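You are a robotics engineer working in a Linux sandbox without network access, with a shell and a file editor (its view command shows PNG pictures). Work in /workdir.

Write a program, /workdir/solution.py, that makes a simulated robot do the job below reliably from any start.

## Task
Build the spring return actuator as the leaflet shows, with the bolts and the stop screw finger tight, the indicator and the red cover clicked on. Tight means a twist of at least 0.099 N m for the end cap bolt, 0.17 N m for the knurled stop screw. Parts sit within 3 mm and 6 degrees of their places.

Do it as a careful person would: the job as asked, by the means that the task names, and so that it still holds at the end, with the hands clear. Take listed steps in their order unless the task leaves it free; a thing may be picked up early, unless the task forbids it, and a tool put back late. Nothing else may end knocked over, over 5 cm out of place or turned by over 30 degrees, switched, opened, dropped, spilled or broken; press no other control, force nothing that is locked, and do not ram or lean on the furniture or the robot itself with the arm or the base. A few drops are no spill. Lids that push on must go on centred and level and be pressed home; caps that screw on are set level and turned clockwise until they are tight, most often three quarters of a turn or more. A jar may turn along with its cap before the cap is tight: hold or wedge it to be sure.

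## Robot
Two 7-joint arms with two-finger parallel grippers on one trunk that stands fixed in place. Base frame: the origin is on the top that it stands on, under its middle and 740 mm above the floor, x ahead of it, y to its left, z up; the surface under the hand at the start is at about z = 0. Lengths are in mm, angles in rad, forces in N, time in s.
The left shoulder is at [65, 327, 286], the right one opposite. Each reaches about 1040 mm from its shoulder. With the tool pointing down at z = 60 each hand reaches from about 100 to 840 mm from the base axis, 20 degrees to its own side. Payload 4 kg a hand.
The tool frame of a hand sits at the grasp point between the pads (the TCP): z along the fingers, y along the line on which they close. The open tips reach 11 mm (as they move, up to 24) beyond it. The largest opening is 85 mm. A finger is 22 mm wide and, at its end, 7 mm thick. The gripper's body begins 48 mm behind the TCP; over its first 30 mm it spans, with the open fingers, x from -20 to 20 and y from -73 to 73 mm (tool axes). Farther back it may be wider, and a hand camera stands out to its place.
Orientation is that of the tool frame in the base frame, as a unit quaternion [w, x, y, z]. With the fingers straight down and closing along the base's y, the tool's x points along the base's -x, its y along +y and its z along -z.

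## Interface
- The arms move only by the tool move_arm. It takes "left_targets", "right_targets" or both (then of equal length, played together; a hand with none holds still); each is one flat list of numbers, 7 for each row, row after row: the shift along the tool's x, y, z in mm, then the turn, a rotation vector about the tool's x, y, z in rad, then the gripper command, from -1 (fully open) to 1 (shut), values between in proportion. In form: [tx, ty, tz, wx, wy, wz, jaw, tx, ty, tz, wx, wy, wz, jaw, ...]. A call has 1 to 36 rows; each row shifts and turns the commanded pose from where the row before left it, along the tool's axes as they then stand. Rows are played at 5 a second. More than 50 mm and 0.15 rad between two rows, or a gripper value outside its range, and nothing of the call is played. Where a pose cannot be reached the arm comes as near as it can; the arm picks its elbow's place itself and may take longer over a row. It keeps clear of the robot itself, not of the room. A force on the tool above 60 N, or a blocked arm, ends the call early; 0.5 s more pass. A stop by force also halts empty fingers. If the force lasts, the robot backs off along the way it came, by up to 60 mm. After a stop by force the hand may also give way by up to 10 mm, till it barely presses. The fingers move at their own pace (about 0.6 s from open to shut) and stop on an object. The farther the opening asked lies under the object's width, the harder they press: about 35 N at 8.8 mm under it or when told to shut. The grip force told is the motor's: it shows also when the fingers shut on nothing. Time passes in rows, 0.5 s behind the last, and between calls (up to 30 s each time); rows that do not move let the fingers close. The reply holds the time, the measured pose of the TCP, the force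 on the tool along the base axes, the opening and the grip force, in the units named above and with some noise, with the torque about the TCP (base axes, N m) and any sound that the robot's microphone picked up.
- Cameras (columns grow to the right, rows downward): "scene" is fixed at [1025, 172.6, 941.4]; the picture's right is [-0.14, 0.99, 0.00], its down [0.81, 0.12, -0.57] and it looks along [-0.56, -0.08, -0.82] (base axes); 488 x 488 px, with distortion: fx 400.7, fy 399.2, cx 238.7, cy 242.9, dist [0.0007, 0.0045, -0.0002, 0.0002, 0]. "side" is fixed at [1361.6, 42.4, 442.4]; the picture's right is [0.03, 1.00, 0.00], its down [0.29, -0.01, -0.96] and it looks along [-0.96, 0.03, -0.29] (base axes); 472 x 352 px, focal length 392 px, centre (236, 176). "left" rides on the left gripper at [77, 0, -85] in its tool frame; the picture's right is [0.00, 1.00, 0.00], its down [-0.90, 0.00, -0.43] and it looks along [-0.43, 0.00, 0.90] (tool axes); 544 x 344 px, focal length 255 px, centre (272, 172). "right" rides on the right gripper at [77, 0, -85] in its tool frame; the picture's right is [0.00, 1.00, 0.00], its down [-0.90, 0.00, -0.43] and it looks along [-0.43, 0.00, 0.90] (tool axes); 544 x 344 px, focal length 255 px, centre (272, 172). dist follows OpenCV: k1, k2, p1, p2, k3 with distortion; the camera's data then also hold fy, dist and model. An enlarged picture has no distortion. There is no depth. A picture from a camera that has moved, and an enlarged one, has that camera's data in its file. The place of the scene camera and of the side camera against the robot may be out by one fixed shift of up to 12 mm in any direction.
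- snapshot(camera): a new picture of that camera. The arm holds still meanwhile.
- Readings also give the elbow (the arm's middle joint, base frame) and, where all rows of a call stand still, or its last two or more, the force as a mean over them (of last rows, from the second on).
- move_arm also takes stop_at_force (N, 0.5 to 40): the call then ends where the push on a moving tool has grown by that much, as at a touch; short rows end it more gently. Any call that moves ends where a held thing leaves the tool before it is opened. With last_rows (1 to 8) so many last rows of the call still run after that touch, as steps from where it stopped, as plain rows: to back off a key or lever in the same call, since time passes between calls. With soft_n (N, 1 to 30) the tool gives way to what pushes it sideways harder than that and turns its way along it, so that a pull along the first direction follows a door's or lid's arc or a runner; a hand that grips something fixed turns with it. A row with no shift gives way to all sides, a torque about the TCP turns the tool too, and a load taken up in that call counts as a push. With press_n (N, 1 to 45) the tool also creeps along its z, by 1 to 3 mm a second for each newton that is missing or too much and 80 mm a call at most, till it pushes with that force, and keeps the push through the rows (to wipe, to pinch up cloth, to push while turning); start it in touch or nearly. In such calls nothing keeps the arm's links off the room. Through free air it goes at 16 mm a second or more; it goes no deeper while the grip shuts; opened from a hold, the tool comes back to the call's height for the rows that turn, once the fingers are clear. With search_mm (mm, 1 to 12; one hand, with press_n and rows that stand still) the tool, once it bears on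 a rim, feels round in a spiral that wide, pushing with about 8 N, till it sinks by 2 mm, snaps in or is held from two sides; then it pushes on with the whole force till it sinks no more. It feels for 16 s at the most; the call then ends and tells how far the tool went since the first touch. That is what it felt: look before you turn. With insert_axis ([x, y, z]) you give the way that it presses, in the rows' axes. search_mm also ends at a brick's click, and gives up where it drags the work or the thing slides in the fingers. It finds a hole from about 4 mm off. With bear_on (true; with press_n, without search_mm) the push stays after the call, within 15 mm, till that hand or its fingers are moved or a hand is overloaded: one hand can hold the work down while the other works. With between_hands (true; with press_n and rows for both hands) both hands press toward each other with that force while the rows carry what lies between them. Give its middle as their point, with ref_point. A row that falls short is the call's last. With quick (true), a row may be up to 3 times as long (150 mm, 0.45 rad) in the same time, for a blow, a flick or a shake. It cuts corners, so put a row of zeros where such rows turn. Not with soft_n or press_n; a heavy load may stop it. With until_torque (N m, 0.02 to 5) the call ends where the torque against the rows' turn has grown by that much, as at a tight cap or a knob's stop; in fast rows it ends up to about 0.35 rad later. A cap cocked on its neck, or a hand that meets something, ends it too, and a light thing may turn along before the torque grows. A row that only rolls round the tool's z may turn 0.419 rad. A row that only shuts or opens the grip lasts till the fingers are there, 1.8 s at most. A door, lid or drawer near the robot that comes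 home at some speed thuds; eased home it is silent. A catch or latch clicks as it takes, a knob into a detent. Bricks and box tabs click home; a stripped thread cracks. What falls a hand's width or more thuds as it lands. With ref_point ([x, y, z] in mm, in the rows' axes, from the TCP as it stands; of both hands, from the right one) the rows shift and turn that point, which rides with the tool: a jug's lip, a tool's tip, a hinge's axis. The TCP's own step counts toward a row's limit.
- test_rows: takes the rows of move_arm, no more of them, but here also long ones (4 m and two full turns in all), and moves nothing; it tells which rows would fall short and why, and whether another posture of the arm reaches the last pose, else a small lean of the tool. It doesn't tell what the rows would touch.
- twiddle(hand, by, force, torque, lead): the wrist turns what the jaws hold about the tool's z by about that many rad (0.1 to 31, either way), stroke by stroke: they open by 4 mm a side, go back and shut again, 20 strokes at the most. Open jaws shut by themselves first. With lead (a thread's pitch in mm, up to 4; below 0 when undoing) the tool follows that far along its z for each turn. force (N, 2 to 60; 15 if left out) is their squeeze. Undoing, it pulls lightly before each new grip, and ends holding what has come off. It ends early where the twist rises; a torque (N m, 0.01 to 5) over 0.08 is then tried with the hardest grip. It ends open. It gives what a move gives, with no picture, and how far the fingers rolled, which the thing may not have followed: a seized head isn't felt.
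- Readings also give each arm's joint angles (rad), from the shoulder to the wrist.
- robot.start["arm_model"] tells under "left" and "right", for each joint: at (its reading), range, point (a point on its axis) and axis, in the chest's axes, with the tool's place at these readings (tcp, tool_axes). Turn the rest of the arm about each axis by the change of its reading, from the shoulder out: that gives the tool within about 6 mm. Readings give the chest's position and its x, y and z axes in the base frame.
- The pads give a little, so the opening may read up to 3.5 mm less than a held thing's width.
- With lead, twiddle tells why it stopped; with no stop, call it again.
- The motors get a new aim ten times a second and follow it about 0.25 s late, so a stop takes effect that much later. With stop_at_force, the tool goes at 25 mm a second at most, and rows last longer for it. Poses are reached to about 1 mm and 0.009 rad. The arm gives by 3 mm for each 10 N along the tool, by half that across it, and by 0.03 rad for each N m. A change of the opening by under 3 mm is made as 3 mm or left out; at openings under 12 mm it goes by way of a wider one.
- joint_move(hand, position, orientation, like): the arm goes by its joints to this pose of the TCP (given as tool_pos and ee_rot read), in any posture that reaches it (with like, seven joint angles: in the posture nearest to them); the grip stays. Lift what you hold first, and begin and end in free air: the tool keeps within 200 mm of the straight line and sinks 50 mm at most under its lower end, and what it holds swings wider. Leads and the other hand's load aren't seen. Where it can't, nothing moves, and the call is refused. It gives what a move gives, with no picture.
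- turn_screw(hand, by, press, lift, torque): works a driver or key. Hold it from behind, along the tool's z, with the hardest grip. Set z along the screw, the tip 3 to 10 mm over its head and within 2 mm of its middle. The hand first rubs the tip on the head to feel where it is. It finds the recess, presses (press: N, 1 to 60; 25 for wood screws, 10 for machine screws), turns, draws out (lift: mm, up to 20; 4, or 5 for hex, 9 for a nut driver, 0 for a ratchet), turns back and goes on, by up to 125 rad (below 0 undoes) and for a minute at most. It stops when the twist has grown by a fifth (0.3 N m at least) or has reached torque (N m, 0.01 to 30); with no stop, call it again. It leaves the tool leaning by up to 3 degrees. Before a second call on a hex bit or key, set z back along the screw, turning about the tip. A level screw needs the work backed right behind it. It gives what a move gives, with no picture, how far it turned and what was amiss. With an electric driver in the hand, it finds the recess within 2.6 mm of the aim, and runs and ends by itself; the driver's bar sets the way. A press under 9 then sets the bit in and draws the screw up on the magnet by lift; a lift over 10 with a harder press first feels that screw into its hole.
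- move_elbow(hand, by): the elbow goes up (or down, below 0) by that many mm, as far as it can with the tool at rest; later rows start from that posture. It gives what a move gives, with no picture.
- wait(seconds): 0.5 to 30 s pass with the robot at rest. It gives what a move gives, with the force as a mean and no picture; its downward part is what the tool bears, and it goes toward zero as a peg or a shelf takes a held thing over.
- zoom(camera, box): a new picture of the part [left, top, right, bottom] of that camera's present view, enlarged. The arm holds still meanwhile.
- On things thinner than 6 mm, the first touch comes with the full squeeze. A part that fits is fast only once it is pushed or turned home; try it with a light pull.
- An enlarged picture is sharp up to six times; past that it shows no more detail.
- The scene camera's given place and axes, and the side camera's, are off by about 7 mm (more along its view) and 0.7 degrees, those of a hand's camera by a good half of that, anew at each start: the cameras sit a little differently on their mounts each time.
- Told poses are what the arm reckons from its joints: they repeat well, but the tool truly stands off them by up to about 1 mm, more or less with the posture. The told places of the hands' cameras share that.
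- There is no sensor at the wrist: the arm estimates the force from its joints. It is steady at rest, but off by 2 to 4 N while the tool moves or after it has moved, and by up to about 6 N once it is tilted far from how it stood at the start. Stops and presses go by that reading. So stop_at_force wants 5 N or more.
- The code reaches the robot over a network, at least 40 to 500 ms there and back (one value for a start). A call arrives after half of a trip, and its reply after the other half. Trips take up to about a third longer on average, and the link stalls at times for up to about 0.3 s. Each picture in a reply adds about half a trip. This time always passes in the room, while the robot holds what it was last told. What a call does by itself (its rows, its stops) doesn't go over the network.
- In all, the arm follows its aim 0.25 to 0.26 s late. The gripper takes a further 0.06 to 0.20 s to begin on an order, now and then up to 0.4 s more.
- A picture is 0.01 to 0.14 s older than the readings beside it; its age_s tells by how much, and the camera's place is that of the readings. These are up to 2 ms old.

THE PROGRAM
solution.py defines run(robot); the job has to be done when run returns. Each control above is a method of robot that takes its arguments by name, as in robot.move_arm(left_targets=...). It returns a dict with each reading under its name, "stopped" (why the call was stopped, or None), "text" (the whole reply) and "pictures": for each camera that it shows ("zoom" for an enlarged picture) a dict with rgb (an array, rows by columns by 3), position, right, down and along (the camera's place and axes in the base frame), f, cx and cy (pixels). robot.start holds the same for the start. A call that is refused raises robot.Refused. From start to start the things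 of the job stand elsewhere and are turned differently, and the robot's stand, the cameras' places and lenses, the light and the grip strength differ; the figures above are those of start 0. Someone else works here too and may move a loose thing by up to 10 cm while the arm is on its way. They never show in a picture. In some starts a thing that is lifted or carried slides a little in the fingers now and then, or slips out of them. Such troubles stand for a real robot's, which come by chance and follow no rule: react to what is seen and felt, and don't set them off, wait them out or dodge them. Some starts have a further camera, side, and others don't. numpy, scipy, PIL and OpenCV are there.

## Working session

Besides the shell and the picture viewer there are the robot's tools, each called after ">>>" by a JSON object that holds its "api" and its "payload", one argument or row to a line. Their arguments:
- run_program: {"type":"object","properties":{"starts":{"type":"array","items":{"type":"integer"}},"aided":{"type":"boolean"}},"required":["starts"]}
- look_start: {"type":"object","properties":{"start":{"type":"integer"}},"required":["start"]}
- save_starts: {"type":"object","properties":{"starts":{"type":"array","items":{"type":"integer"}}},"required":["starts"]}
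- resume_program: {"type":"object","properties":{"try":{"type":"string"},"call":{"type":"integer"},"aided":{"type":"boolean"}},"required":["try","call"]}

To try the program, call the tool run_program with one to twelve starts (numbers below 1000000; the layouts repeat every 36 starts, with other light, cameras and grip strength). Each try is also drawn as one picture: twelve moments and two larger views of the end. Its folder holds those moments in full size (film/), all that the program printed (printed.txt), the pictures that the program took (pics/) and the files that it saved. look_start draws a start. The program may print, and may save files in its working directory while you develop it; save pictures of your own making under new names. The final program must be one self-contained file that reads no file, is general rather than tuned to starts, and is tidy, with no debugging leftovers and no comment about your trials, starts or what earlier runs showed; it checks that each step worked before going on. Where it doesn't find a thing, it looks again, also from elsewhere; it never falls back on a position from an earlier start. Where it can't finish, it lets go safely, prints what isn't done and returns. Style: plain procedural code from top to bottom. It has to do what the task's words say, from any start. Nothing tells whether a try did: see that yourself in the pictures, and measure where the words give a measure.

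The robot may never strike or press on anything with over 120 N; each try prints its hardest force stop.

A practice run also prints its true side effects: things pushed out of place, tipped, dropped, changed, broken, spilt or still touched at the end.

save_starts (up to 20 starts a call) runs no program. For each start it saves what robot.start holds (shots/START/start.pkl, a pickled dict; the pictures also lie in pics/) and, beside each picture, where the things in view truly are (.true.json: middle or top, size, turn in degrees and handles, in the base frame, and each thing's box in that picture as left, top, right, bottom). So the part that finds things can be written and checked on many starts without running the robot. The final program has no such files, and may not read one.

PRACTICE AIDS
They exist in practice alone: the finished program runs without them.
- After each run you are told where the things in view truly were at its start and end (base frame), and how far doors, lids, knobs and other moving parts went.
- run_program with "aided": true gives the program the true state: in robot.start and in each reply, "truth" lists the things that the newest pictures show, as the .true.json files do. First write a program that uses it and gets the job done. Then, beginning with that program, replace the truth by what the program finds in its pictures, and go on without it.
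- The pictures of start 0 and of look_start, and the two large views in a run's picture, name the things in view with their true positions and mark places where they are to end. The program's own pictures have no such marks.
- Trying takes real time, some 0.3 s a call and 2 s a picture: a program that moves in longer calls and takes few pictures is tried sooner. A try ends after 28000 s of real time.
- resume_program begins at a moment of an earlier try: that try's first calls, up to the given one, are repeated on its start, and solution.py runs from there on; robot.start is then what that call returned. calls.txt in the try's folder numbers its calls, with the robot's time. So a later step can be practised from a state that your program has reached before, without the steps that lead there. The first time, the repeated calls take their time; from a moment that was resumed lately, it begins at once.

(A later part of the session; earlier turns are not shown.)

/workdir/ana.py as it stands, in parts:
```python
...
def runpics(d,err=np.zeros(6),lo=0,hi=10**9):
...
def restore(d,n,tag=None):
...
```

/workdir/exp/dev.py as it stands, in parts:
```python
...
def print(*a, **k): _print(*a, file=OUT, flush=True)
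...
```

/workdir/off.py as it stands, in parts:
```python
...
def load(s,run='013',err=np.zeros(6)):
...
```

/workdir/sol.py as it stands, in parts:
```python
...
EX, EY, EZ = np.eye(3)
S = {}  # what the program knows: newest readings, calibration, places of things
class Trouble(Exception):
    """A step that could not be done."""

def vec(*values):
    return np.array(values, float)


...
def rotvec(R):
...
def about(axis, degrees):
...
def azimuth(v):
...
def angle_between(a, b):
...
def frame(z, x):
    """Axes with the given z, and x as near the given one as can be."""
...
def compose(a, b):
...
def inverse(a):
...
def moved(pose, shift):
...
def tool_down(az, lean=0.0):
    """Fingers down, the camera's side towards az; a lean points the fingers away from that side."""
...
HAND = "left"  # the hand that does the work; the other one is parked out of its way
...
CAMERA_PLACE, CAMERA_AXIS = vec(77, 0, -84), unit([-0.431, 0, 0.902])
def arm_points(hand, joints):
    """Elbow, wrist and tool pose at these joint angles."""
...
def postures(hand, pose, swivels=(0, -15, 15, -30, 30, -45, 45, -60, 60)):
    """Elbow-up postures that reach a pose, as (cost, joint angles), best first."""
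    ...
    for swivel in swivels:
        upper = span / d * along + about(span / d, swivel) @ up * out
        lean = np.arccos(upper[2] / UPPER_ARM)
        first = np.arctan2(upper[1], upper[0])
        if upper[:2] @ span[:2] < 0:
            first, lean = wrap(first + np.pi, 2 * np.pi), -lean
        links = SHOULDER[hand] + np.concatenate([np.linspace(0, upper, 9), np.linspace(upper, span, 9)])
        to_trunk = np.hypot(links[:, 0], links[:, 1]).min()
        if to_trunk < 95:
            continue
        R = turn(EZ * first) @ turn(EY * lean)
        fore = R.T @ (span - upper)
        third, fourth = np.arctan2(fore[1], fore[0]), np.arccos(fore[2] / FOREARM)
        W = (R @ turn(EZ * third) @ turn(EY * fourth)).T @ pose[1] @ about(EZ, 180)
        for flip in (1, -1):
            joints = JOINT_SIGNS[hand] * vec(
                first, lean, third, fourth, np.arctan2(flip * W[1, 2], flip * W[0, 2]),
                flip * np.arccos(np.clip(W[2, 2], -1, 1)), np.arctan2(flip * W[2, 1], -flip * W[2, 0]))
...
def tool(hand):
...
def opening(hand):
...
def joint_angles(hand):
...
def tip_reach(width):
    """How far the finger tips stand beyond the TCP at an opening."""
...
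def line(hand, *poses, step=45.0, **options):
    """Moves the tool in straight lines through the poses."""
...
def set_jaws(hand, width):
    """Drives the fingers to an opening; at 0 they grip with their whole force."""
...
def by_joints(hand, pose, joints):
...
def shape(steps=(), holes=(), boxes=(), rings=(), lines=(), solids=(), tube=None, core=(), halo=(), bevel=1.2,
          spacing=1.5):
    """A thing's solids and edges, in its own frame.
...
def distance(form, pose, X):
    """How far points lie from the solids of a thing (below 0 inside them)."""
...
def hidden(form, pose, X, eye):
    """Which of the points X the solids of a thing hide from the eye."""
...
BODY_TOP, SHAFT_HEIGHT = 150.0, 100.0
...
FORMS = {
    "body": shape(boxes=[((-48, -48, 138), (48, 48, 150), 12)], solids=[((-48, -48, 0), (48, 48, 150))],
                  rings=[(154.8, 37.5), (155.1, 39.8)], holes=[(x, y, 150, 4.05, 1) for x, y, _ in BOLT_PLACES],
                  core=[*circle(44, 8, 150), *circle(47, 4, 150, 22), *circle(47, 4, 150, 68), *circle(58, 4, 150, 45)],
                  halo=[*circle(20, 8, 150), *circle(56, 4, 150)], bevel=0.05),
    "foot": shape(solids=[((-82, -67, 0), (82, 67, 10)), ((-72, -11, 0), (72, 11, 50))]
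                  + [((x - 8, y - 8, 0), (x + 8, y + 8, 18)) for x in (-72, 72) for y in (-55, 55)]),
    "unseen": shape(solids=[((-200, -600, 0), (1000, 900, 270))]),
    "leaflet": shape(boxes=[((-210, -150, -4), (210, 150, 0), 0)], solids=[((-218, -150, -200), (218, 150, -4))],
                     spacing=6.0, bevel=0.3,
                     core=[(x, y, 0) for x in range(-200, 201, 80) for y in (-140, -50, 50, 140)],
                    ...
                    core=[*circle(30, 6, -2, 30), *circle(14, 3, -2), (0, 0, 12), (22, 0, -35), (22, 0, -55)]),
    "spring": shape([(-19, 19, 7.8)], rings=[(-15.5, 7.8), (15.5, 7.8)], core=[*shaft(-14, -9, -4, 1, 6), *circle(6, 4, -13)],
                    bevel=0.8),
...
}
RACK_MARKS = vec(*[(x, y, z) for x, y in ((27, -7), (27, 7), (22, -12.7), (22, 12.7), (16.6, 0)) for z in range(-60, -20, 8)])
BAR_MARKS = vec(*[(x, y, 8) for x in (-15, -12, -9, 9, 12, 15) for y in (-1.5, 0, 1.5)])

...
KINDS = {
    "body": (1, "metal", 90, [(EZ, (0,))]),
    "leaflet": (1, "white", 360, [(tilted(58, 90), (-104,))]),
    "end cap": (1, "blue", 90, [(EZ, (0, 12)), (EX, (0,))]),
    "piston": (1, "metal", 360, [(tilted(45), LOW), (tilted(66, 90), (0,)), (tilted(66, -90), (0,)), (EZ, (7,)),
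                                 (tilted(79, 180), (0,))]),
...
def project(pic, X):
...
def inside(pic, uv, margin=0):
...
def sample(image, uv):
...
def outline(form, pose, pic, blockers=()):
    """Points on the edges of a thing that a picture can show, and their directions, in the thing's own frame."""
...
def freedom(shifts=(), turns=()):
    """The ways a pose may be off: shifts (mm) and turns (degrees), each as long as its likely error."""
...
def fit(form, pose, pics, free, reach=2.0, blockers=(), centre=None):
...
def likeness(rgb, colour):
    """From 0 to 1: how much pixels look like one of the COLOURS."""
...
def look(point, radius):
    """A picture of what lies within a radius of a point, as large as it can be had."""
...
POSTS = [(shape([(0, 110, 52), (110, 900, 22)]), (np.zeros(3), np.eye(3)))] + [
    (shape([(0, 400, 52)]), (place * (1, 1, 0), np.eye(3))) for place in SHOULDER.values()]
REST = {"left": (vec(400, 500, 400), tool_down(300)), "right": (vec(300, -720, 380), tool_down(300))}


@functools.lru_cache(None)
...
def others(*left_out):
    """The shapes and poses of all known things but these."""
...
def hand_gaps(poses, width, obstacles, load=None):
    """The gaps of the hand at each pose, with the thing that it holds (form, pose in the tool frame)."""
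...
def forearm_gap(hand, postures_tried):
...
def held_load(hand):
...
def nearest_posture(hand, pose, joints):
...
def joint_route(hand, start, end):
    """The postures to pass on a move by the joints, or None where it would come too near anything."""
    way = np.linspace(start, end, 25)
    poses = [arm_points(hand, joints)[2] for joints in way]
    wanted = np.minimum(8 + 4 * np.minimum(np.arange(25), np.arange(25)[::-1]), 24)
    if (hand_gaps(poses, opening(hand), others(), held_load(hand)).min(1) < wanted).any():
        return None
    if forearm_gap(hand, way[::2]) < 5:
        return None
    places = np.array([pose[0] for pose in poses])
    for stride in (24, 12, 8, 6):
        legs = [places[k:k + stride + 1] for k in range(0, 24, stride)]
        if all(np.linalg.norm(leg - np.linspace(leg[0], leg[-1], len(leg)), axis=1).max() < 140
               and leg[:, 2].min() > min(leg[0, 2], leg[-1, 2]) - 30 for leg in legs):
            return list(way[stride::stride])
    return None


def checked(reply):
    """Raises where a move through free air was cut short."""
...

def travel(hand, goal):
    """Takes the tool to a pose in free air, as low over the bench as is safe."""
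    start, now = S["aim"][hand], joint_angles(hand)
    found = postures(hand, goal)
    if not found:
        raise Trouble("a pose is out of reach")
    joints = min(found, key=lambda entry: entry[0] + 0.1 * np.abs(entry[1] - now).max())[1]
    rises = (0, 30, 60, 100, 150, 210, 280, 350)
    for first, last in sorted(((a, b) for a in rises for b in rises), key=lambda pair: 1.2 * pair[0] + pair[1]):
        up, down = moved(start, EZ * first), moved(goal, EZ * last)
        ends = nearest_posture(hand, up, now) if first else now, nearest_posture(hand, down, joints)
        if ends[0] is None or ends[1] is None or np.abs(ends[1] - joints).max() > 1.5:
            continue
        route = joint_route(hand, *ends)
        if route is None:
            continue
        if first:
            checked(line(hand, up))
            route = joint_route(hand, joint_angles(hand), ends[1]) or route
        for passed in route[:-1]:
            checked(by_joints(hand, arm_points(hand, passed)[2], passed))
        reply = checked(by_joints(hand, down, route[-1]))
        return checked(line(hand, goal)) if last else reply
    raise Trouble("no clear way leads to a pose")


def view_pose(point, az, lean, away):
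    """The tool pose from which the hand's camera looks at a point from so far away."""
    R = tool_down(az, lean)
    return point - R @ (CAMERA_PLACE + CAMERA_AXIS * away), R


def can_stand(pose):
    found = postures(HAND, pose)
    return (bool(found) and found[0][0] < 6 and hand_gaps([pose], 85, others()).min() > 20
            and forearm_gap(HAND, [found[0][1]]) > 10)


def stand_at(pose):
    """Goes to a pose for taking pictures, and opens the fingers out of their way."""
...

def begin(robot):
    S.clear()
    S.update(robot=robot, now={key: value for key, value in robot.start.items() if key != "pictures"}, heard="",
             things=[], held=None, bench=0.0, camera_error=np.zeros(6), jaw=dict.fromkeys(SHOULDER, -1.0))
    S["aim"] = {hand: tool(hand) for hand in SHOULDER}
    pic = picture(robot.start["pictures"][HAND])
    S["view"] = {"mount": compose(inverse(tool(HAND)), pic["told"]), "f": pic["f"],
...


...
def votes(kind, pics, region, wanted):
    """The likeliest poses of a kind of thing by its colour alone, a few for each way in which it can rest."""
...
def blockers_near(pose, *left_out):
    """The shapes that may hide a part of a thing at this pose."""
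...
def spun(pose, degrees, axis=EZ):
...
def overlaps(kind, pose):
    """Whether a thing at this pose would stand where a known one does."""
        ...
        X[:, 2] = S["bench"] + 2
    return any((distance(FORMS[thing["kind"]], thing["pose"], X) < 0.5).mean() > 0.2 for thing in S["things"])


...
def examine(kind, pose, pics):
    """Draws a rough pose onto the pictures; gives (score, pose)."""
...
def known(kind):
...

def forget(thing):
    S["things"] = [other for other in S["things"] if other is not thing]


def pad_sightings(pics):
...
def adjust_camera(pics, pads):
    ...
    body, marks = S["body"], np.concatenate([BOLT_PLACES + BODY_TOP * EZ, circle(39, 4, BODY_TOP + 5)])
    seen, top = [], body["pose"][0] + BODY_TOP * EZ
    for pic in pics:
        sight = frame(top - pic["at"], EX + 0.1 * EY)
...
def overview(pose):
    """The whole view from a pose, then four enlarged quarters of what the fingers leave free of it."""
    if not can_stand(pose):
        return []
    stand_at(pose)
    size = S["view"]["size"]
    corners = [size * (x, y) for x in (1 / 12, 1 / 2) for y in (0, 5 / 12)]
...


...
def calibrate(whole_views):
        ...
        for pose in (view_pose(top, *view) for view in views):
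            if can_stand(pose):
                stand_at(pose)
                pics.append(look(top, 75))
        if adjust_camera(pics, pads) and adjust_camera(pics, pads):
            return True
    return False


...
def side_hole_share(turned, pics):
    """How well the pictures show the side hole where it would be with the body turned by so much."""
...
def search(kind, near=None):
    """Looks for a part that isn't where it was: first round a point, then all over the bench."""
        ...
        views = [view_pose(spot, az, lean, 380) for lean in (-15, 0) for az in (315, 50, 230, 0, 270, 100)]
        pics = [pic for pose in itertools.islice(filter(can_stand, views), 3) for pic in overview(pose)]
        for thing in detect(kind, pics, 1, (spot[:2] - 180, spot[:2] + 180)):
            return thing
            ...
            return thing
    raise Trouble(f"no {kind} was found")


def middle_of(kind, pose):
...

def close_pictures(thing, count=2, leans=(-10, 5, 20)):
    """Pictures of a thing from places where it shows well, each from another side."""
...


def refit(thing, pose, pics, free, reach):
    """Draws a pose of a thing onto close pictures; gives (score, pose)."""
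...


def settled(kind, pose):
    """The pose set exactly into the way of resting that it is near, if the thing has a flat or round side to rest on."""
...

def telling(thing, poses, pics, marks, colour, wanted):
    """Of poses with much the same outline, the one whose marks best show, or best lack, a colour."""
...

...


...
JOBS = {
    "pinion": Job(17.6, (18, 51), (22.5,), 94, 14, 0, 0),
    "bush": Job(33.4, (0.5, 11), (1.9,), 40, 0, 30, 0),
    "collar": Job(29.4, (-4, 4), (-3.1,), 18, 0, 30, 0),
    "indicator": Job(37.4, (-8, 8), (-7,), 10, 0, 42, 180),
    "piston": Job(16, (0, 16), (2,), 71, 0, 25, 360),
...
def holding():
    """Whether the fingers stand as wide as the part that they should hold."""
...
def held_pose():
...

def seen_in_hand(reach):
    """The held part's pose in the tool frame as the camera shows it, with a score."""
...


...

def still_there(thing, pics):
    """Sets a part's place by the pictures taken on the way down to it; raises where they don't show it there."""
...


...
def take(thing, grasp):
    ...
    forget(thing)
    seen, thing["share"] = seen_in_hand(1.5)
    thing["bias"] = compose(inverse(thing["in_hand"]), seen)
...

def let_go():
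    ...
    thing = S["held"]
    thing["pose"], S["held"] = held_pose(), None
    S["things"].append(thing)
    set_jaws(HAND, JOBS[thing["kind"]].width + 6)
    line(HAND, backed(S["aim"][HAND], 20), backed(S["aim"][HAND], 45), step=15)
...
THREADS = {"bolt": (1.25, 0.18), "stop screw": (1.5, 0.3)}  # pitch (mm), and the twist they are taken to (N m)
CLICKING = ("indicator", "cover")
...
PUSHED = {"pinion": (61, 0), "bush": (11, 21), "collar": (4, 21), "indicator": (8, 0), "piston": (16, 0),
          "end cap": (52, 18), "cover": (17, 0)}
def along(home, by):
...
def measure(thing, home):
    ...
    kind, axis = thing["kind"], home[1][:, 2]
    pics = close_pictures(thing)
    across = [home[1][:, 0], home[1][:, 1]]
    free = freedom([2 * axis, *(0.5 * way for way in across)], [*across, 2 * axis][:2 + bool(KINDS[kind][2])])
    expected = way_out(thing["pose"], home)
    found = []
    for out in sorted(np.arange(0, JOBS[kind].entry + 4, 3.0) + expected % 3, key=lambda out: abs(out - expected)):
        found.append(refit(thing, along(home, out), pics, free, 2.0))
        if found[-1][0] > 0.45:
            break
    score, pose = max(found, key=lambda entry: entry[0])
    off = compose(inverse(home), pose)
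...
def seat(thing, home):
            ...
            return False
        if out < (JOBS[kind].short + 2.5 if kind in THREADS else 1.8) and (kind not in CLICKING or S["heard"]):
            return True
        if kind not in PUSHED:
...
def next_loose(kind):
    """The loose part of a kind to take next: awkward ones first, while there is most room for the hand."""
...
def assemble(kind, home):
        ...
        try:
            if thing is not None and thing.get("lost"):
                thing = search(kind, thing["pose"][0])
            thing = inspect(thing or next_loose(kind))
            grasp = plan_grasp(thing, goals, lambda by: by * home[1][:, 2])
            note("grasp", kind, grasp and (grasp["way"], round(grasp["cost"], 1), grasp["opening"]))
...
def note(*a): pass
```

```bash
cd /workdir && python3 - <<'EOF'
def sub(p,*pairs):
    s=open(p).read()
    for a,b in pairs:
        assert s.count(a)==1,(p,a,s.count(a))
        s=s.replace(a,b)
    open(p,'w').write(s)
def between(p,a,b):
    s=open(p).read(); i=s.index(a); return s[i:s.index(b,i)] if b else s[i:]
sub('src/10_base.py',('''        if to_trunk < 95:
''','''        if to_trunk < 95 or ((links[:, 0] < 0) & (np.abs(links[:, 1]) < 100)).any():
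'''))
sub('src/20_shapes.py',(between('src/20_shapes.py','RACK_MARKS =','BAR_MARKS'),''),
('''    "unseen": shape(solids=[((-200, -600, 0), (1000, 900, 270))]),
''','''    "unseen": shape(solids=[((-200, -600, 0), (1000, 900, 270))]),
    "litter": shape(solids=[((-200, -600, 0), (1000, 900, 45))]),
'''),
('''    "spring": shape([(-19''','''    "piston rack": shape(boxes=[((16.6, -12.7, -66), (27, 12.7, -16), 0)], bevel=0.5),
    "piston disc": shape([(-16, 0, 37.1)]),
    "spring": shape([(-19'''))
p='src/40_motion.py'
sub(p,('''    if (hand_gaps(poses, opening(hand), others(), held_load(hand)).min(1) < wanted).any():
''','''    obstacles = [*others(), (FORMS["litter"], (np.zeros(3), np.eye(3)))]
    if (hand_gaps(poses, opening(hand), obstacles, held_load(hand)).min(1) < wanted).any():
'''),
(between(p,'def travel(','def view_pose'),'''def plan_way(hand, goal):
    """The lowest safe way to a pose, as (rise at the start, drop at the end, postures between); or None."""
    start, now, found = S["aim"][hand], joint_angles(hand), postures(hand, goal)
    if not found:
        return None
    joints = min(found, key=lambda entry: entry[0] + 0.1 * np.abs(entry[1] - now).max())[1]
    rises = (0, 30, 60, 100, 150, 210, 280, 350)
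    ups = [nearest_posture(hand, moved(start, EZ * rise), now) if rise else now for rise in rises]
    downs = [nearest_posture(hand, moved(goal, EZ * rise), joints) for rise in rises]
    for first, last in sorted(itertools.product(range(8), repeat=2), key=lambda k: 1.2 * rises[k[0]] + rises[k[1]]):
        if ups[first] is not None and downs[last] is not None and np.abs(downs[last] - joints).max() < 1.5:
            route = joint_route(hand, ups[first], downs[last])
            if route:
                return rises[first], rises[last], route
    return None


def follow(hand, way, goal):
    rise, drop, route = way
    if rise:
        checked(line(hand, moved(S["aim"][hand], EZ * rise)))
        route = joint_route(hand, joint_angles(hand), route[-1]) or route
    for passed in route[:-1]:
        checked(by_joints(hand, arm_points(hand, passed)[2], passed))
    checked(by_joints(hand, moved(goal, EZ * drop), route[-1]))
    if drop:
        checked(line(hand, goal))


def travel(hand, goal):
    """Takes the tool to a pose in free air; by way of a place high over the bench where there is no direct way."""
    way = plan_way(hand, goal)
    detour = None if way else plan_way(hand, HIGH_UP)
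    if detour:
        follow(hand, detour, HIGH_UP)
        way = plan_way(hand, goal)
    if way is None:
        raise Trouble("no clear way leads to a pose")
    follow(hand, way, goal)


'''),
(between(p,'def can_stand(','def begin'),'''def visit(pose):
    """Goes to a pose for taking pictures, if that is safe, and opens the fingers out of their way; tells if it did."""
    found = postures(HAND, pose)
    if not found or found[0][0] > 6 or hand_gaps([pose], 85, others()).min() < 20 or forearm_gap(HAND, [found[0][1]]) < 10:
        return False
    way = plan_way(HAND, pose)
    if way:
        follow(HAND, way, pose)
        if opening(HAND) < 80:
            set_jaws(HAND, 85)
    return bool(way)


'''),
('''tool_down(300))}
''','''tool_down(300))}
HIGH_UP = vec(420, 150, 400), tool_down(320)
'''))
p='src/50_find.py'
sub(p,('''    return any((distance(FORMS[thing["kind"]], thing["pose"], X) < 0.5).mean() > 0.2 for thing in S["things"])
''','''    skin = FORMS[kind]["skin"] @ pose[1].T + pose[0]
    return (any((distance(FORMS[thing["kind"]], thing["pose"], X) < 0.5).mean() > 0.2 for thing in S["things"])
            or any((distance(FORMS[kind], twin["pose"], skin) < -1).mean() > 0.08 for twin in known(kind)))
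'''),
('''    seen, top = [], body["pose"][0] + BODY_TOP * EZ
''','''    seen, top = [], body["pose"][0] + BODY_TOP * body["pose"][1][:, 2]
    body["pose"] = top - BODY_TOP * EZ, frame(EZ, body["pose"][1][:, 0])
'''))
p='src/55_look.py'
sub(p,('''    if not can_stand(pose):
        return []
    stand_at(pose)
''','''    if not visit(pose):
        return []
'''),
('''            if can_stand(pose):
                stand_at(pose)
                pics.append(look(top, 75))
''','''            if visit(pose):
                pics.append(look(top, 75))
'''),
('''            if can_stand(pose):
                stand_at(pose)
                if side_hole_share(turned, [look(hole, 40)]) > 0.35:
                    S["body"]["pose"] = spun(S["body"]["pose"], turned)
                    return
''','''            if visit(pose) and side_hole_share(turned, [look(hole, 40)]) > 0.35:
                S["body"]["pose"] = spun(S["body"]["pose"], turned)
                return
'''),
('''        pics = [pic for pose in itertools.islice(filter(can_stand, views), 3) for pic in overview(pose)]
''','''        pics = sum(itertools.islice(filter(None, map(overview, views)), 3), [])
'''),
(between(p,'def close_pictures(','def refit'),'''def close_pictures(thing, leans=(-10, 5, 20)):
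    """Takes picture after picture of a thing from places where it shows well, each from another side."""
    form, pose, blockers = FORMS[thing["kind"]], thing["pose"], blockers_near(thing["pose"], thing) + POSTS
    X, middle = form["skin"][::max(1, len(form["skin"]) // 50)] @ pose[1].T + pose[0], middle_of(thing["kind"], pose)
    options = []
    for az, lean, away in itertools.product(range(15, 360, 30), leans, (150, 220, 320)):
        view = view_pose(middle, az, lean, away + form["radius"])
        for cost, joints in postures(HAND, view)[:1]:
            eye = view[0] + view[1] @ CAMERA_PLACE
            covered = np.any([hidden(*blocker, X, eye) for blocker in blockers], axis=0).mean()
            options.append((cost + 10 * covered + away / 120 - lean / 40, joints, view, eye))
    while options:
        options.sort(key=lambda option: option[0] + 0.7 * np.abs(option[1] - joint_angles(HAND)).max())
        _, _, view, eye = options.pop(0)
        if visit(view):
            options = [option for option in options if angle_between(option[3] - middle, eye - middle) > 35]
            yield look(middle, form["radius"] + 12)


def two_pictures(thing):
    return list(itertools.islice(close_pictures(thing), 2))


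'''),
(between(p,'def telling(',None),'''def find_bar(thing, pics):
    """The indicator's pose, turned so that its black bar lies where the pictures show it."""
    def blackness(pose):
        X, likes = BAR_MARKS @ pose[1].T + pose[0], []
        for pic in pics:
            uv = project(pic, X)
            seen = inside(pic, uv, 2)
            for blocker in [(FORMS["indicator"], pose), *pic["fingers"], *blockers_near(pose, thing)]:
                seen &= ~hidden(*blocker, X, pic["at"])
            likes += list(0.5 - likeness(sample(pic["rgb"], uv), "yellow")[seen])
        return np.sum(likes) / (len(likes) + len(X) / 2)

    place, R = thing["pose"]
    return max(((place, R @ about(EY, flip) @ about(EZ, spin)) for flip in (0, 180) for spin in range(0, 180, 10)),
               key=blackness)


def find_rack(thing, pics):
    """The piston's pose, turned so that its rack lies where the pictures show it; looks under the disc until they do."""
    def evidence(pose):
        blockers = [(FORMS["piston disc"], pose), *blockers_near(pose, thing)]
        shown = sum(len(outline(FORMS["piston rack"], pose, pic, blockers)[0]) for pic in pics)
        return fit(FORMS["piston rack"], pose, pics, freedom(0.3 * np.eye(3)), 1.0, blockers)[1] * shown / (shown + 50)

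    poses = [spun(thing["pose"], turned, thing["pose"][1][:, 2]) for turned in range(0, 360, 60)]
    more = close_pictures(thing, (20, 30, 40))
    while True:
        found = sorted(((evidence(pose), pose) for pose in poses), key=lambda entry: -entry[0])
        note("rack", [round(entry[0], 2) for entry in found], len(pics))
        pic = next(more, None) if found[0][0] - found[1][0] < 0.2 and len(pics) < 8 else None
        if pic is None:
            return found[0][1]
        pics.append(pic)


def inspect(thing):
    """Looks closely at a loose part, and finds it anew where it has gone. Gives the part, with its exact pose."""
    kind = thing["kind"]
    for _ in range(4):
        pics, middle = two_pictures(thing), middle_of(kind, thing["pose"])
        forget(thing)
        poses = [thing["pose"], *(pose for _, pose in votes(kind, pics, (middle[:2] - 50, middle[:2] + 50), 1))]
        score, thing["pose"] = max((examine(kind, pose, pics) for pose in poses), key=lambda entry: entry[0])
        if score > 0.35 and not overlaps(kind, thing["pose"]):
            S["things"].append(thing)
            if kind == "piston":
                thing["pose"] = find_rack(thing, pics)
            if kind == "indicator":
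                thing["pose"] = find_bar(thing, pics)
            spin = [4 * thing["pose"][1][:, 2]] if KINDS[kind][2] else []
            free_score, free_pose = refit(thing, thing["pose"], pics, freedom(2 * np.eye(3), 3 * np.eye(3)), 2.0)
            score, pose = refit(thing, settled(kind, free_pose), pics, freedom(2 * np.eye(3), [3 * EZ, *spin]), 1.2)
            thing["score"], thing["pose"] = (score, pose) if score > free_score - 0.08 else (free_score, free_pose)
            note("inspected", kind, thing["pose"], round(score, 2), round(free_score, 2))
            return thing
        note("not there", kind, thing["pose"], score)
        thing = search(kind, middle)
    raise Trouble(f"the {kind} could not be made out")
'''))
p='src/60_grasp.py'
sub(p,(between(p,'def seen_in_hand(','def still_there'),'''def seen_in_hand(slides):
    """The held part's pose in the tool frame as the camera shows it, with a score; it may have slid down by so much."""
    thing, (place, R) = S["held"], tool(HAND)
    kind, pose = thing["kind"], compose(held_pose(), thing["bias"])
    pic, blockers = look(middle_of(kind, pose), FORMS[kind]["radius"] + 12), blockers_near(pose)
    down, across, _ = frame(R[:, 1], -EZ).T
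    free = freedom([3 * down, 0.5 * across], [4 * R[:, 1]] + [3 * pose[1][:, 2]] * bool(JOBS[kind].key))
    pads = place + R[:, 2] * (tip_reach(opening(HAND)) - 6)
    found = [fit(FORMS[kind], moved(pose, slide * down), [pic], free, 2.0, blockers, pads) for slide in slides]
    pose, share = max(found, key=lambda entry: entry[1])
    return compose(inverse(tool(HAND)), pose), share


def check_hold():
    """Makes sure that the part is still held, and allows for it if it has slid in the fingers."""
    thing = S["held"]
    if not holding():
        raise Trouble(f"the {thing['kind']} is no longer in the fingers")
    seen, share = seen_in_hand((0, 3, 6, 9))
    seen = compose(seen, inverse(thing["bias"]))
    shift, R = compose(inverse(thing["in_hand"]), seen)
    note("slide", thing["kind"], shift, np.degrees(rotvec(R)), round(share, 2), round(thing["share"], 2))
    if share > 0.6 * thing["share"] and (np.linalg.norm(shift) > 1.3 or np.degrees(np.linalg.norm(rotvec(R))) > 2.5):
        thing["in_hand"] = seen


'''),("seen_in_hand(1.5)","seen_in_hand((0,))"))
p='src/70_steps.py'
sub(p,("    pics = close_pictures(thing)\n","    pics = two_pictures(thing)\n"),
('*(0.5 * way for way in across)]','*across]'),
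('''    for out in sorted(np.arange(0, JOBS[kind].entry + 4, 3.0) + expected % 3, key=lambda out: abs(out - expected)):
        found.append(refit(thing, along(home, out), pics, free, 2.0))
        if found[-1][0] > 0.45:
            break
''','''    for out in sorted(np.arange(-2, JOBS[kind].entry + 4, 2.0), key=lambda out: abs(out - expected)):
        found.append(refit(thing, along(home, out), pics, free, 1.5))
        if len(found) >= 3 and max(score for score, _ in found) > 0.5:
            break
'''),
('''        if out < (JOBS[kind].short + 2.5 if kind in THREADS else 1.8) and (kind not in CLICKING or S["heard"]):
''','''        allowed = 1.8 if kind in PUSHED else JOBS[kind].short + 2.5 if kind in THREADS else 3.5
        if out < allowed and (kind not in CLICKING or S["heard"]):
'''),
('''            if thing is not None and thing.get("lost"):
                thing = search(kind, thing["pose"][0])
            thing = inspect(thing or next_loose(kind))
''','''            thing = inspect(thing or next_loose(kind))
'''),
('''            forget(thing)
            thing["lost"] = True
        except (Trouble, S["robot"].Refused) as trouble:
''','''        except Missing:
            raise
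        except (Trouble, S["robot"].Refused) as trouble:
'''),
('''        thing["pose"], S["held"] = held_pose(), None
        thing["lost"] = True
''','''        thing["pose"], S["held"] = (held_pose()[0] * (1, 1, 0) + (S["bench"] + 15) * EZ, held_pose()[1]), None
'''))
sub('src/10_base.py',('''def vec(*values):''','''class Missing(Trouble):
    """A thing that was looked for everywhere in vain."""


def vec(*values):'''))
sub('src/55_look.py',('raise Trouble(f"no {kind} was found")','raise Missing(f"no {kind} was found")'))
EOF
grep -n "can_stand\|stand_at\|telling\|RACK_MARKS" src/*.py; ./mk.sh exp/notw.py; cat > t1.py <<'EOF'
from ana import *
import sol,time
sol.note=lambda *a:print('   ',*[x if not isinstance(x,tuple) else (x[0],round(angle_between(x[1][:,2],EZ),1),round(azimuth(x[1][:,0]))) for x in a])
for d in('runs/015_start0','runs/015_start2'):
    sn=pickle.load(open(d+'/snap.pkl','rb'))
    for k,(n,tag,_) in enumerate(sn):
        if tag!='inspected' or n>400: continue
        restore(d,n,tag); t=S['things'][-1]
        P=list(runpics(d,S['camera_error'],sn[k-1][0]+1,n).values())[-(4 if t['kind']=='piston' else 2):]
        sol.two_pictures=lambda t:P[:2]; sol.close_pictures=lambda *a:iter(P[2:]); t0=time.time()
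        inspect(t); print(n,round(time.time()-t0,1))
EOF
OMP_NUM_THREADS=1 python3 t1.py
```

```text
    inspected pinion (array([573.06, 218.92,  17.85]), np.float64(90.0), -136) 0.55 0.57
47 0.9
    inspected bush (array([610.72, 263.92,  23.23]), np.float64(90.0), 45) 0.54 0.52
87 1.3
    inspected collar (array([650.53, 297.01,  19.49]), np.float64(90.0), 43) 0.59 0.61
114 0.7
    inspected indicator (array([690.06, 335.08,  24.6 ]), np.float64(90.0), 45) 0.72 0.73
140 1.5
    rack [0.32, 0.15, 0.14, 0.1, 0.04, 0.0] 2
    rack [0.44, 0.13, 0.11, 0.1, 0.04, 0.01] 3
    inspected piston (array([333.64,  33.96,  75.47]), np.float64(1.0), 73) 0.68 0.69
172 4.1
    inspected spring (array([181.85, 138.02,  18.15]), np.float64(0.0), -1) 0.94 0.95
202 0.8
    inspected spring (array([210.68,  92.55,  18.01]), np.float64(0.0), -1) 0.95 0.94
231 0.8
    inspected spring (array([ 273.64, -159.82,   17.83]), np.float64(0.0), -1) 0.92 0.92
258 0.7
    inspected spring (array([ 357.85, -152.4 ,   18.01]), np.float64(0.0), -1) 0.96 0.97
283 0.7
    inspected pinion (array([572.84, 219.74,  17.84]), np.float64(90.0), -135) 0.64 0.63
46 0.9
    inspected bush (array([610.2 , 265.06,  22.68]), np.float64(90.0), 45) 0.6 0.6
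86 1.3
    inspected collar (array([650.85, 297.05,  20.72]), np.float64(90.0), 44) 0.59 0.64
113 0.7
    inspected indicator (array([688.82, 335.48,  24.4 ]), np.float64(90.0), 45) 0.73 0.76
139 1.4
    rack [0.26, 0.09, 0.06, 0.05, 0.04, 0.02] 2
    rack [0.45, 0.09, 0.08, 0.06, 0.05, 0.04] 3
    inspected piston (array([332.73,  46.92,  74.92]), np.float64(8.2), 153) 0.78 0.79
172 4.1
    rack [0.48, 0.09, 0.07, 0.04, 0.02, 0.01] 2
    inspected piston (array([330.81,  49.36,  74.64]), np.float64(8.5), 162) 0.81 0.81
222 4.6
    inspected spring (array([195.87, 250.67,  19.14]), np.float64(0.0), -1) 0.66 0.67
250 0.9
    inspected spring (array([229.87,  71.3 ,  18.04]), np.float64(0.0), -1) 0.93 0.93
294 0.8
    inspected spring (array([ 116.47, -106.34,   17.58]), np.float64(0.0), -1) 0.96 0.96
320 0.7
    inspected spring (array([ 184.55, -214.79,   18.02]), np.float64(0.0), -1) 0.96 0.96
346 0.6
    inspected spring (array([462.15, 192.69,  17.33]), np.float64(0.0), -1) 0.94 0.94
372 0.6
    inspected spring (array([447.13,  58.79,  17.93]), np.float64(0.0), -1) 0.95 0.95
400 0.8
```

>>> {"api": "run_program", "payload": {
  "starts": [0,3,6,9,12,13],
  "aided": true
}}

```text
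start 0: the program ran to its end; ended at 758 s after 433 calls; force stops 0; side effects: none; picture: runs/016_start0/film.png
truly, at the start (base frame, mm): actuator pinion middle [573.0, 219.0, 19.0], turned 45.0 degrees; pinion bush middle [610.0, 264.0, 23.0], turned 45.0 degrees; thrust collar middle [651.0, 297.0, 21.0], turned 45.0 degrees; actuator piston middle [334.0, 34.0, 51.0], turned 74.0 degrees; return spring middle [358.0, -152.0, 19.0], turned 172.0 degrees; return spring middle [182.0, 138.0, 19.0], turned 29.0 degrees; return spring middle [211.0, 93.0, 19.0], turned 28.0 degrees; return spring middle [381.0, -96.0, 19.0], turned 130.0 degrees; return spring middle [442.0, 43.0, 19.0], turned 138.0 degrees; return spring middle [274.0, -160.0, 19.0], turned -136.0 degrees; end cap seal middle [138.0, 4.0, 17.0], turned 45.0 degrees; actuator end cap middle [497.0, 115.0, 26.0], turned -38.0 degrees; sealing washer middle [518.0, 331.0, 16.0], turned 45.0 degrees; indicator cap middle [689.0, 335.0, 25.0], turned 45.0 degrees; end cap bolt middle [430.0, 345.0, 34.0], turned 45.0 degrees; end cap bolt middle [462.0, 378.0, 34.0], turned 45.0 degrees
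truly, at the end (base frame, mm): actuator pinion middle [375.0, 191.0, 99.0], turned 45.0 degrees; pinion bush middle [398.0, 168.0, 100.0], turned 45.0 degrees; thrust collar middle [408.0, 158.0, 99.0], turned 45.0 degrees; actuator piston middle [364.0, 201.0, 125.0], turned 45.0 degrees; return spring middle [358.0, 226.0, 163.0], turned -83.0 degrees; return spring middle [382.0, 220.0, 163.0], turned 104.0 degrees; return spring middle [341.0, 208.0, 163.0], turned 102.0 degrees; return spring middle [347.0, 183.0, 163.0], turned -170.0 degrees; return spring middle [388.0, 195.0, 163.0], turned 168.0 degrees; return spring middle [371.0, 177.0, 163.0], turned -61.0 degrees; end cap seal middle [365.0, 202.0, 156.0], turned 104.0 degrees; actuator end cap middle [497.0, 115.0, 26.0], turned -38.0 degrees; sealing washer middle [518.0, 331.0, 16.0], turned 45.0 degrees; indicator cap middle [417.0, 149.0, 99.0], turned 45.0 degrees; end cap bolt middle [430.0, 345.0, 34.0], turned 45.0 degrees; end cap bolt middle [462.0, 378.0, 34.0], turned 45.0 degrees
Not done: seal, end cap, bolts, washer, stop screw, cover.

start 3: the program ran to its end; ended at 1733 s after 864 calls; force stops 0; side effects: none; picture: runs/016_start3/film.png
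truly, at the start (base frame, mm): actuator pinion middle [608.0, 184.0, 19.0], turned 45.0 degrees; pinion bush middle [645.0, 229.0, 23.0], turned 45.0 degrees; thrust collar middle [686.0, 262.0, 21.0], turned 45.0 degrees; actuator piston middle [230.0, 283.0, 18.0], turned 63.0 degrees; return spring middle [402.0, 62.0, 19.0], turned 71.0 degrees; return spring middle [281.0, -25.0, 19.0], turned 113.0 degrees; return spring middle [495.0, 69.0, 19.0], turned 17.0 degrees; return spring middle [336.0, -178.0, 19.0], turned -110.0 degrees; return spring middle [579.0, 75.0, 19.0], turned -8.0 degrees; return spring middle [368.0, -31.0, 25.0], turned -86.0 degrees; end cap seal middle [173.0, -32.0, 17.0], turned 45.0 degrees; actuator end cap middle [313.0, 51.0, 26.0], turned 45.0 degrees; sealing washer middle [553.0, 296.0, 16.0], turned 45.0 degrees; indicator cap middle [724.0, 300.0, 25.0], turned 45.0 degrees; end cap bolt middle [465.0, 310.0, 34.0], turned 45.0 degrees; end cap bolt middle [498.0, 342.0, 34.0], turned 45.0 degrees
truly, at the end (base frame, mm): actuator pinion middle [410.0, 156.0, 100.0], turned 45.0 degrees; pinion bush middle [433.0, 133.0, 100.0], turned 46.0 degrees; thrust collar middle [444.0, 122.0, 99.0], turned 46.0 degrees; actuator piston middle [399.0, 167.0, 125.0], turned 45.0 degrees; return spring middle [393.0, 191.0, 163.0], turned 56.0 degrees; return spring middle [417.0, 184.0, 163.0], turned 83.0 degrees; return spring middle [382.0, 149.0, 163.0], turned 46.0 degrees; return spring middle [376.0, 174.0, 163.0], turned -36.0 degrees; return spring middle [423.0, 161.0, 163.0], turned -9.0 degrees; return spring middle [405.0, 142.0, 163.0], turned -73.0 degrees; end cap seal middle [400.0, 166.0, 152.0], turned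 44.0 degrees; actuator end cap middle [400.0, 166.0, 180.0], turned 51.0 degrees; sealing washer middle [553.0, 296.0, 16.0], turned 45.0 degrees; indicator cap middle [452.0, 114.0, 99.0], turned 45.0 degrees; end cap bolt middle [349.0, 161.0, 180.0], turned 1.0 degrees; end cap bolt middle [451.0, 171.0, 180.0], turned -119.0 degrees
Not done: bolts, washer, stop screw, cover.

start 6: the program ran to its end; ended at 775 s after 389 calls; force stops 0; side effects: none; picture: runs/016_start6/film.png
truly, at the start (base frame, mm): actuator pinion middle [573.0, 149.0, 19.0], turned 45.0 degrees; pinion bush middle [609.0, 194.0, 23.0], turned 45.0 degrees; thrust collar middle [650.0, 227.0, 21.0], turned 45.0 degrees; actuator piston middle [170.0, 143.0, 18.0], turned 85.0 degrees; return spring middle [37.0, -143.0, 19.0], turned -113.0 degrees; return spring middle [74.0, -125.0, 19.0], turned -116.0 degrees; return spring middle [403.0, -155.0, 19.0], turned 118.0 degrees; return spring middle [69.0, -243.0, 19.0], turned 31.0 degrees; return spring middle [228.0, 81.0, 19.0], turned 66.0 degrees; return spring middle [233.0, -6.0, 19.0], turned 68.0 degrees; end cap seal middle [138.0, -67.0, 17.0], turned 45.0 degrees; actuator end cap middle [452.0, -21.0, 26.0], turned -177.0 degrees; sealing washer middle [517.0, 260.0, 16.0], turned 45.0 degrees; indicator cap middle [689.0, 265.0, 25.0], turned 45.0 degrees; end cap bolt middle [430.0, 275.0, 34.0], turned 45.0 degrees; end cap bolt middle [462.0, 307.0, 34.0], turned 45.0 degrees
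truly, at the end (base frame, mm): actuator pinion middle [375.0, 120.0, 100.0], turned 45.0 degrees; pinion bush middle [398.0, 97.0, 100.0], turned 45.0 degrees; thrust collar middle [409.0, 86.0, 99.0], turned 45.0 degrees; actuator piston middle [364.0, 131.0, 125.0], turned 45.0 degrees; return spring middle [37.0, -143.0, 19.0], turned -113.0 degrees; return spring middle [74.0, -125.0, 19.0], turned -116.0 degrees; return spring middle [403.0, -155.0, 19.0], turned 118.0 degrees; return spring middle [68.0, -245.0, 19.0], turned 31.0 degrees; return spring middle [233.0, -6.0, 19.0], turned 68.0 degrees; end cap seal middle [138.0, -67.0, 17.0], turned 45.0 degrees; actuator end cap middle [452.0, -21.0, 26.0], turned -177.0 degrees; sealing washer middle [517.0, 260.0, 16.0], turned 45.0 degrees; indicator cap middle [418.0, 77.0, 99.0], turned 45.0 degrees; end cap bolt middle [430.0, 275.0, 34.0], turned 45.0 degrees; end cap bolt middle [462.0, 307.0, 34.0], turned 45.0 degrees; end cap bolt middle [495.0, 340.0, 34.0], turned 45.0 degrees
Not done: springs, seal, end cap, bolts, washer, stop screw, cover.

start 9: the program ran to its end; ended at 1556 s after 924 calls; force stops 0; side effects: none; picture: runs/016_start9/film.png
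truly, at the start (base frame, mm): actuator pinion middle [573.0, 219.0, 19.0], turned 45.0 degrees; pinion bush middle [609.0, 265.0, 23.0], turned 45.0 degrees; thrust collar middle [650.0, 297.0, 21.0], turned 45.0 degrees; actuator piston middle [499.0, 138.0, 18.0], turned -171.0 degrees; return spring middle [411.0, 62.0, 19.0], turned 123.0 degrees; return spring middle [363.0, 70.0, 8.0], turned 44.0 degrees; return spring middle [299.0, -134.0, 19.0], turned 30.0 degrees; return spring middle [554.0, 55.0, 19.0], turned 66.0 degrees; return spring middle [42.0, -130.0, 19.0], turned 59.0 degrees; return spring middle [137.0, 159.0, 19.0], turned 122.0 degrees; end cap seal middle [138.0, 4.0, 17.0], turned 45.0 degrees; actuator end cap middle [217.0, 98.0, 26.0], turned 42.0 degrees; sealing washer middle [517.0, 331.0, 16.0], turned 45.0 degrees; indicator cap middle [689.0, 335.0, 25.0], turned 45.0 degrees; end cap bolt middle [430.0, 345.0, 34.0], turned 45.0 degrees; end cap bolt middle [462.0, 378.0, 34.0], turned 45.0 degrees
truly, at the end (base frame, mm): actuator pinion middle [375.0, 191.0, 100.0], turned 45.0 degrees; pinion bush middle [398.0, 168.0, 100.0], turned 45.0 degrees; thrust collar middle [409.0, 158.0, 99.0], turned 45.0 degrees; actuator piston middle [364.0, 201.0, 125.0], turned 45.0 degrees; return spring middle [347.0, 184.0, 163.0], turned -176.0 degrees; return spring middle [382.0, 219.0, 163.0], turned 61.0 degrees; return spring middle [358.0, 226.0, 163.0], turned 135.0 degrees; return spring middle [389.0, 195.0, 163.0], turned 64.0 degrees; return spring middle [340.0, 208.0, 163.0], turned 134.0 degrees; end cap seal middle [364.0, 201.0, 152.0], turned 45.0 degrees; actuator end cap middle [364.0, 201.0, 180.0], turned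 135.0 degrees; sealing washer middle [364.0, 202.0, 206.0], turned -17.0 degrees; indicator cap middle [417.0, 149.0, 100.0], turned 45.0 degrees; end cap bolt middle [364.0, 151.0, 177.0], turned -58.0 degrees; end cap bolt middle [364.0, 253.0, 177.0], turned 21.0 degrees; end cap bolt middle [415.0, 202.0, 177.0], turned 8.0 degrees
Not done: stop screw, cover.

start 12: the program ran to its end; ended at 777 s after 428 calls; force stops 0; side effects: none; picture: runs/016_start12/film.png
truly, at the start (base frame, mm): actuator pinion middle [573.0, 219.0, 19.0], turned 45.0 degrees; pinion bush middle [610.0, 264.0, 23.0], turned 45.0 degrees; thrust collar middle [651.0, 297.0, 21.0], turned 45.0 degrees; actuator piston middle [348.0, -62.0, 29.0], turned -22.0 degrees; return spring middle [69.0, -84.0, 19.0], turned 134.0 degrees; return spring middle [326.0, -151.0, 19.0], turned 78.0 degrees; return spring middle [152.0, 118.0, 19.0], turned 135.0 degrees; return spring middle [286.0, 70.0, 19.0], turned 70.0 degrees; return spring middle [222.0, -11.0, 19.0], turned -23.0 degrees; return spring middle [327.0, 276.0, 19.0], turned -83.0 degrees; end cap seal middle [138.0, 4.0, 17.0], turned 45.0 degrees; actuator end cap middle [409.0, 77.0, 26.0], turned -58.0 degrees; sealing washer middle [518.0, 331.0, 16.0], turned 45.0 degrees; indicator cap middle [689.0, 335.0, 25.0], turned 45.0 degrees; end cap bolt middle [430.0, 345.0, 34.0], turned 45.0 degrees; end cap bolt middle [462.0, 378.0, 34.0], turned 45.0 degrees
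truly, at the end (base frame, mm): actuator pinion middle [375.0, 191.0, 100.0], turned 45.0 degrees; pinion bush middle [397.0, 168.0, 100.0], turned 45.0 degrees; thrust collar middle [409.0, 158.0, 99.0], turned 45.0 degrees; actuator piston middle [365.0, 202.0, 125.0], turned 46.0 degrees; return spring middle [382.0, 220.0, 163.0], turned -165.0 degrees; return spring middle [389.0, 195.0, 163.0], turned 124.0 degrees; return spring middle [341.0, 208.0, 163.0], turned -179.0 degrees; return spring middle [347.0, 183.0, 163.0], turned 116.0 degrees; return spring middle [372.0, 177.0, 163.0], turned 53.0 degrees; return spring middle [357.0, 226.0, 163.0], turned -157.0 degrees; end cap seal middle [366.0, 202.0, 156.0], turned 163.0 degrees; actuator end cap middle [409.0, 77.0, 26.0], turned -58.0 degrees; sealing washer middle [518.0, 331.0, 16.0], turned 45.0 degrees; indicator cap middle [417.0, 149.0, 100.0], turned 45.0 degrees; end cap bolt middle [430.0, 345.0, 34.0], turned 45.0 degrees; end cap bolt middle [462.0, 378.0, 34.0], turned 45.0 degrees
Not done: seal, end cap, bolts, washer, stop screw, cover.

start 13: the program ran to its end; ended at 900 s after 484 calls; force stops 0; side effects: none; picture: runs/016_start13/film.png
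truly, at the start (base frame, mm): actuator pinion middle [573.0, 149.0, 19.0], turned 45.0 degrees; pinion bush middle [609.0, 194.0, 23.0], turned 45.0 degrees; thrust collar middle [650.0, 227.0, 21.0], turned 45.0 degrees; actuator piston middle [277.0, -42.0, 46.0], turned 168.0 degrees; return spring middle [428.0, -56.0, 19.0], turned 40.0 degrees; return spring middle [510.0, 32.0, 19.0], turned -129.0 degrees; return spring middle [439.0, -8.0, 19.0], turned -119.0 degrees; return spring middle [165.0, -235.0, 19.0], turned -132.0 degrees; return spring middle [385.0, -155.0, 19.0], turned -157.0 degrees; return spring middle [139.0, -212.0, 19.0], turned -133.0 degrees; end cap seal middle [138.0, -67.0, 17.0], turned 45.0 degrees; actuator end cap middle [199.0, 206.0, 26.0], turned -28.0 degrees; sealing washer middle [517.0, 260.0, 16.0], turned 45.0 degrees; indicator cap middle [689.0, 265.0, 25.0], turned 45.0 degrees; end cap bolt middle [430.0, 275.0, 34.0], turned 45.0 degrees; end cap bolt middle [462.0, 307.0, 34.0], turned 45.0 degrees
truly, at the end (base frame, mm): actuator pinion middle [375.0, 120.0, 100.0], turned 45.0 degrees; pinion bush middle [398.0, 97.0, 100.0], turned 45.0 degrees; thrust collar middle [408.0, 87.0, 99.0], turned 45.0 degrees; actuator piston middle [364.0, 131.0, 125.0], turned 46.0 degrees; return spring middle [357.0, 155.0, 163.0], turned 101.0 degrees; return spring middle [388.0, 125.0, 163.0], turned -101.0 degrees; return spring middle [347.0, 113.0, 163.0], turned -59.0 degrees; return spring middle [381.0, 148.0, 163.0], turned -161.0 degrees; return spring middle [370.0, 107.0, 163.0], turned -81.0 degrees; return spring middle [339.0, 137.0, 163.0], turned -4.0 degrees; end cap seal middle [238.0, -57.0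, 8.0], turned 108.0 degrees; actuator end cap middle [199.0, 206.0, 26.0], turned -28.0 degrees; sealing washer middle [517.0, 260.0, 16.0], turned 45.0 degrees; indicator cap middle [417.0, 78.0, 100.0], turned 45.0 degrees; end cap bolt middle [430.0, 275.0, 34.0], turned 45.0 degrees; end cap bolt middle [462.0, 307.0, 34.0], turned 45.0 degrees
Not done: seal, end cap, bolts, washer, stop screw, cover.
```

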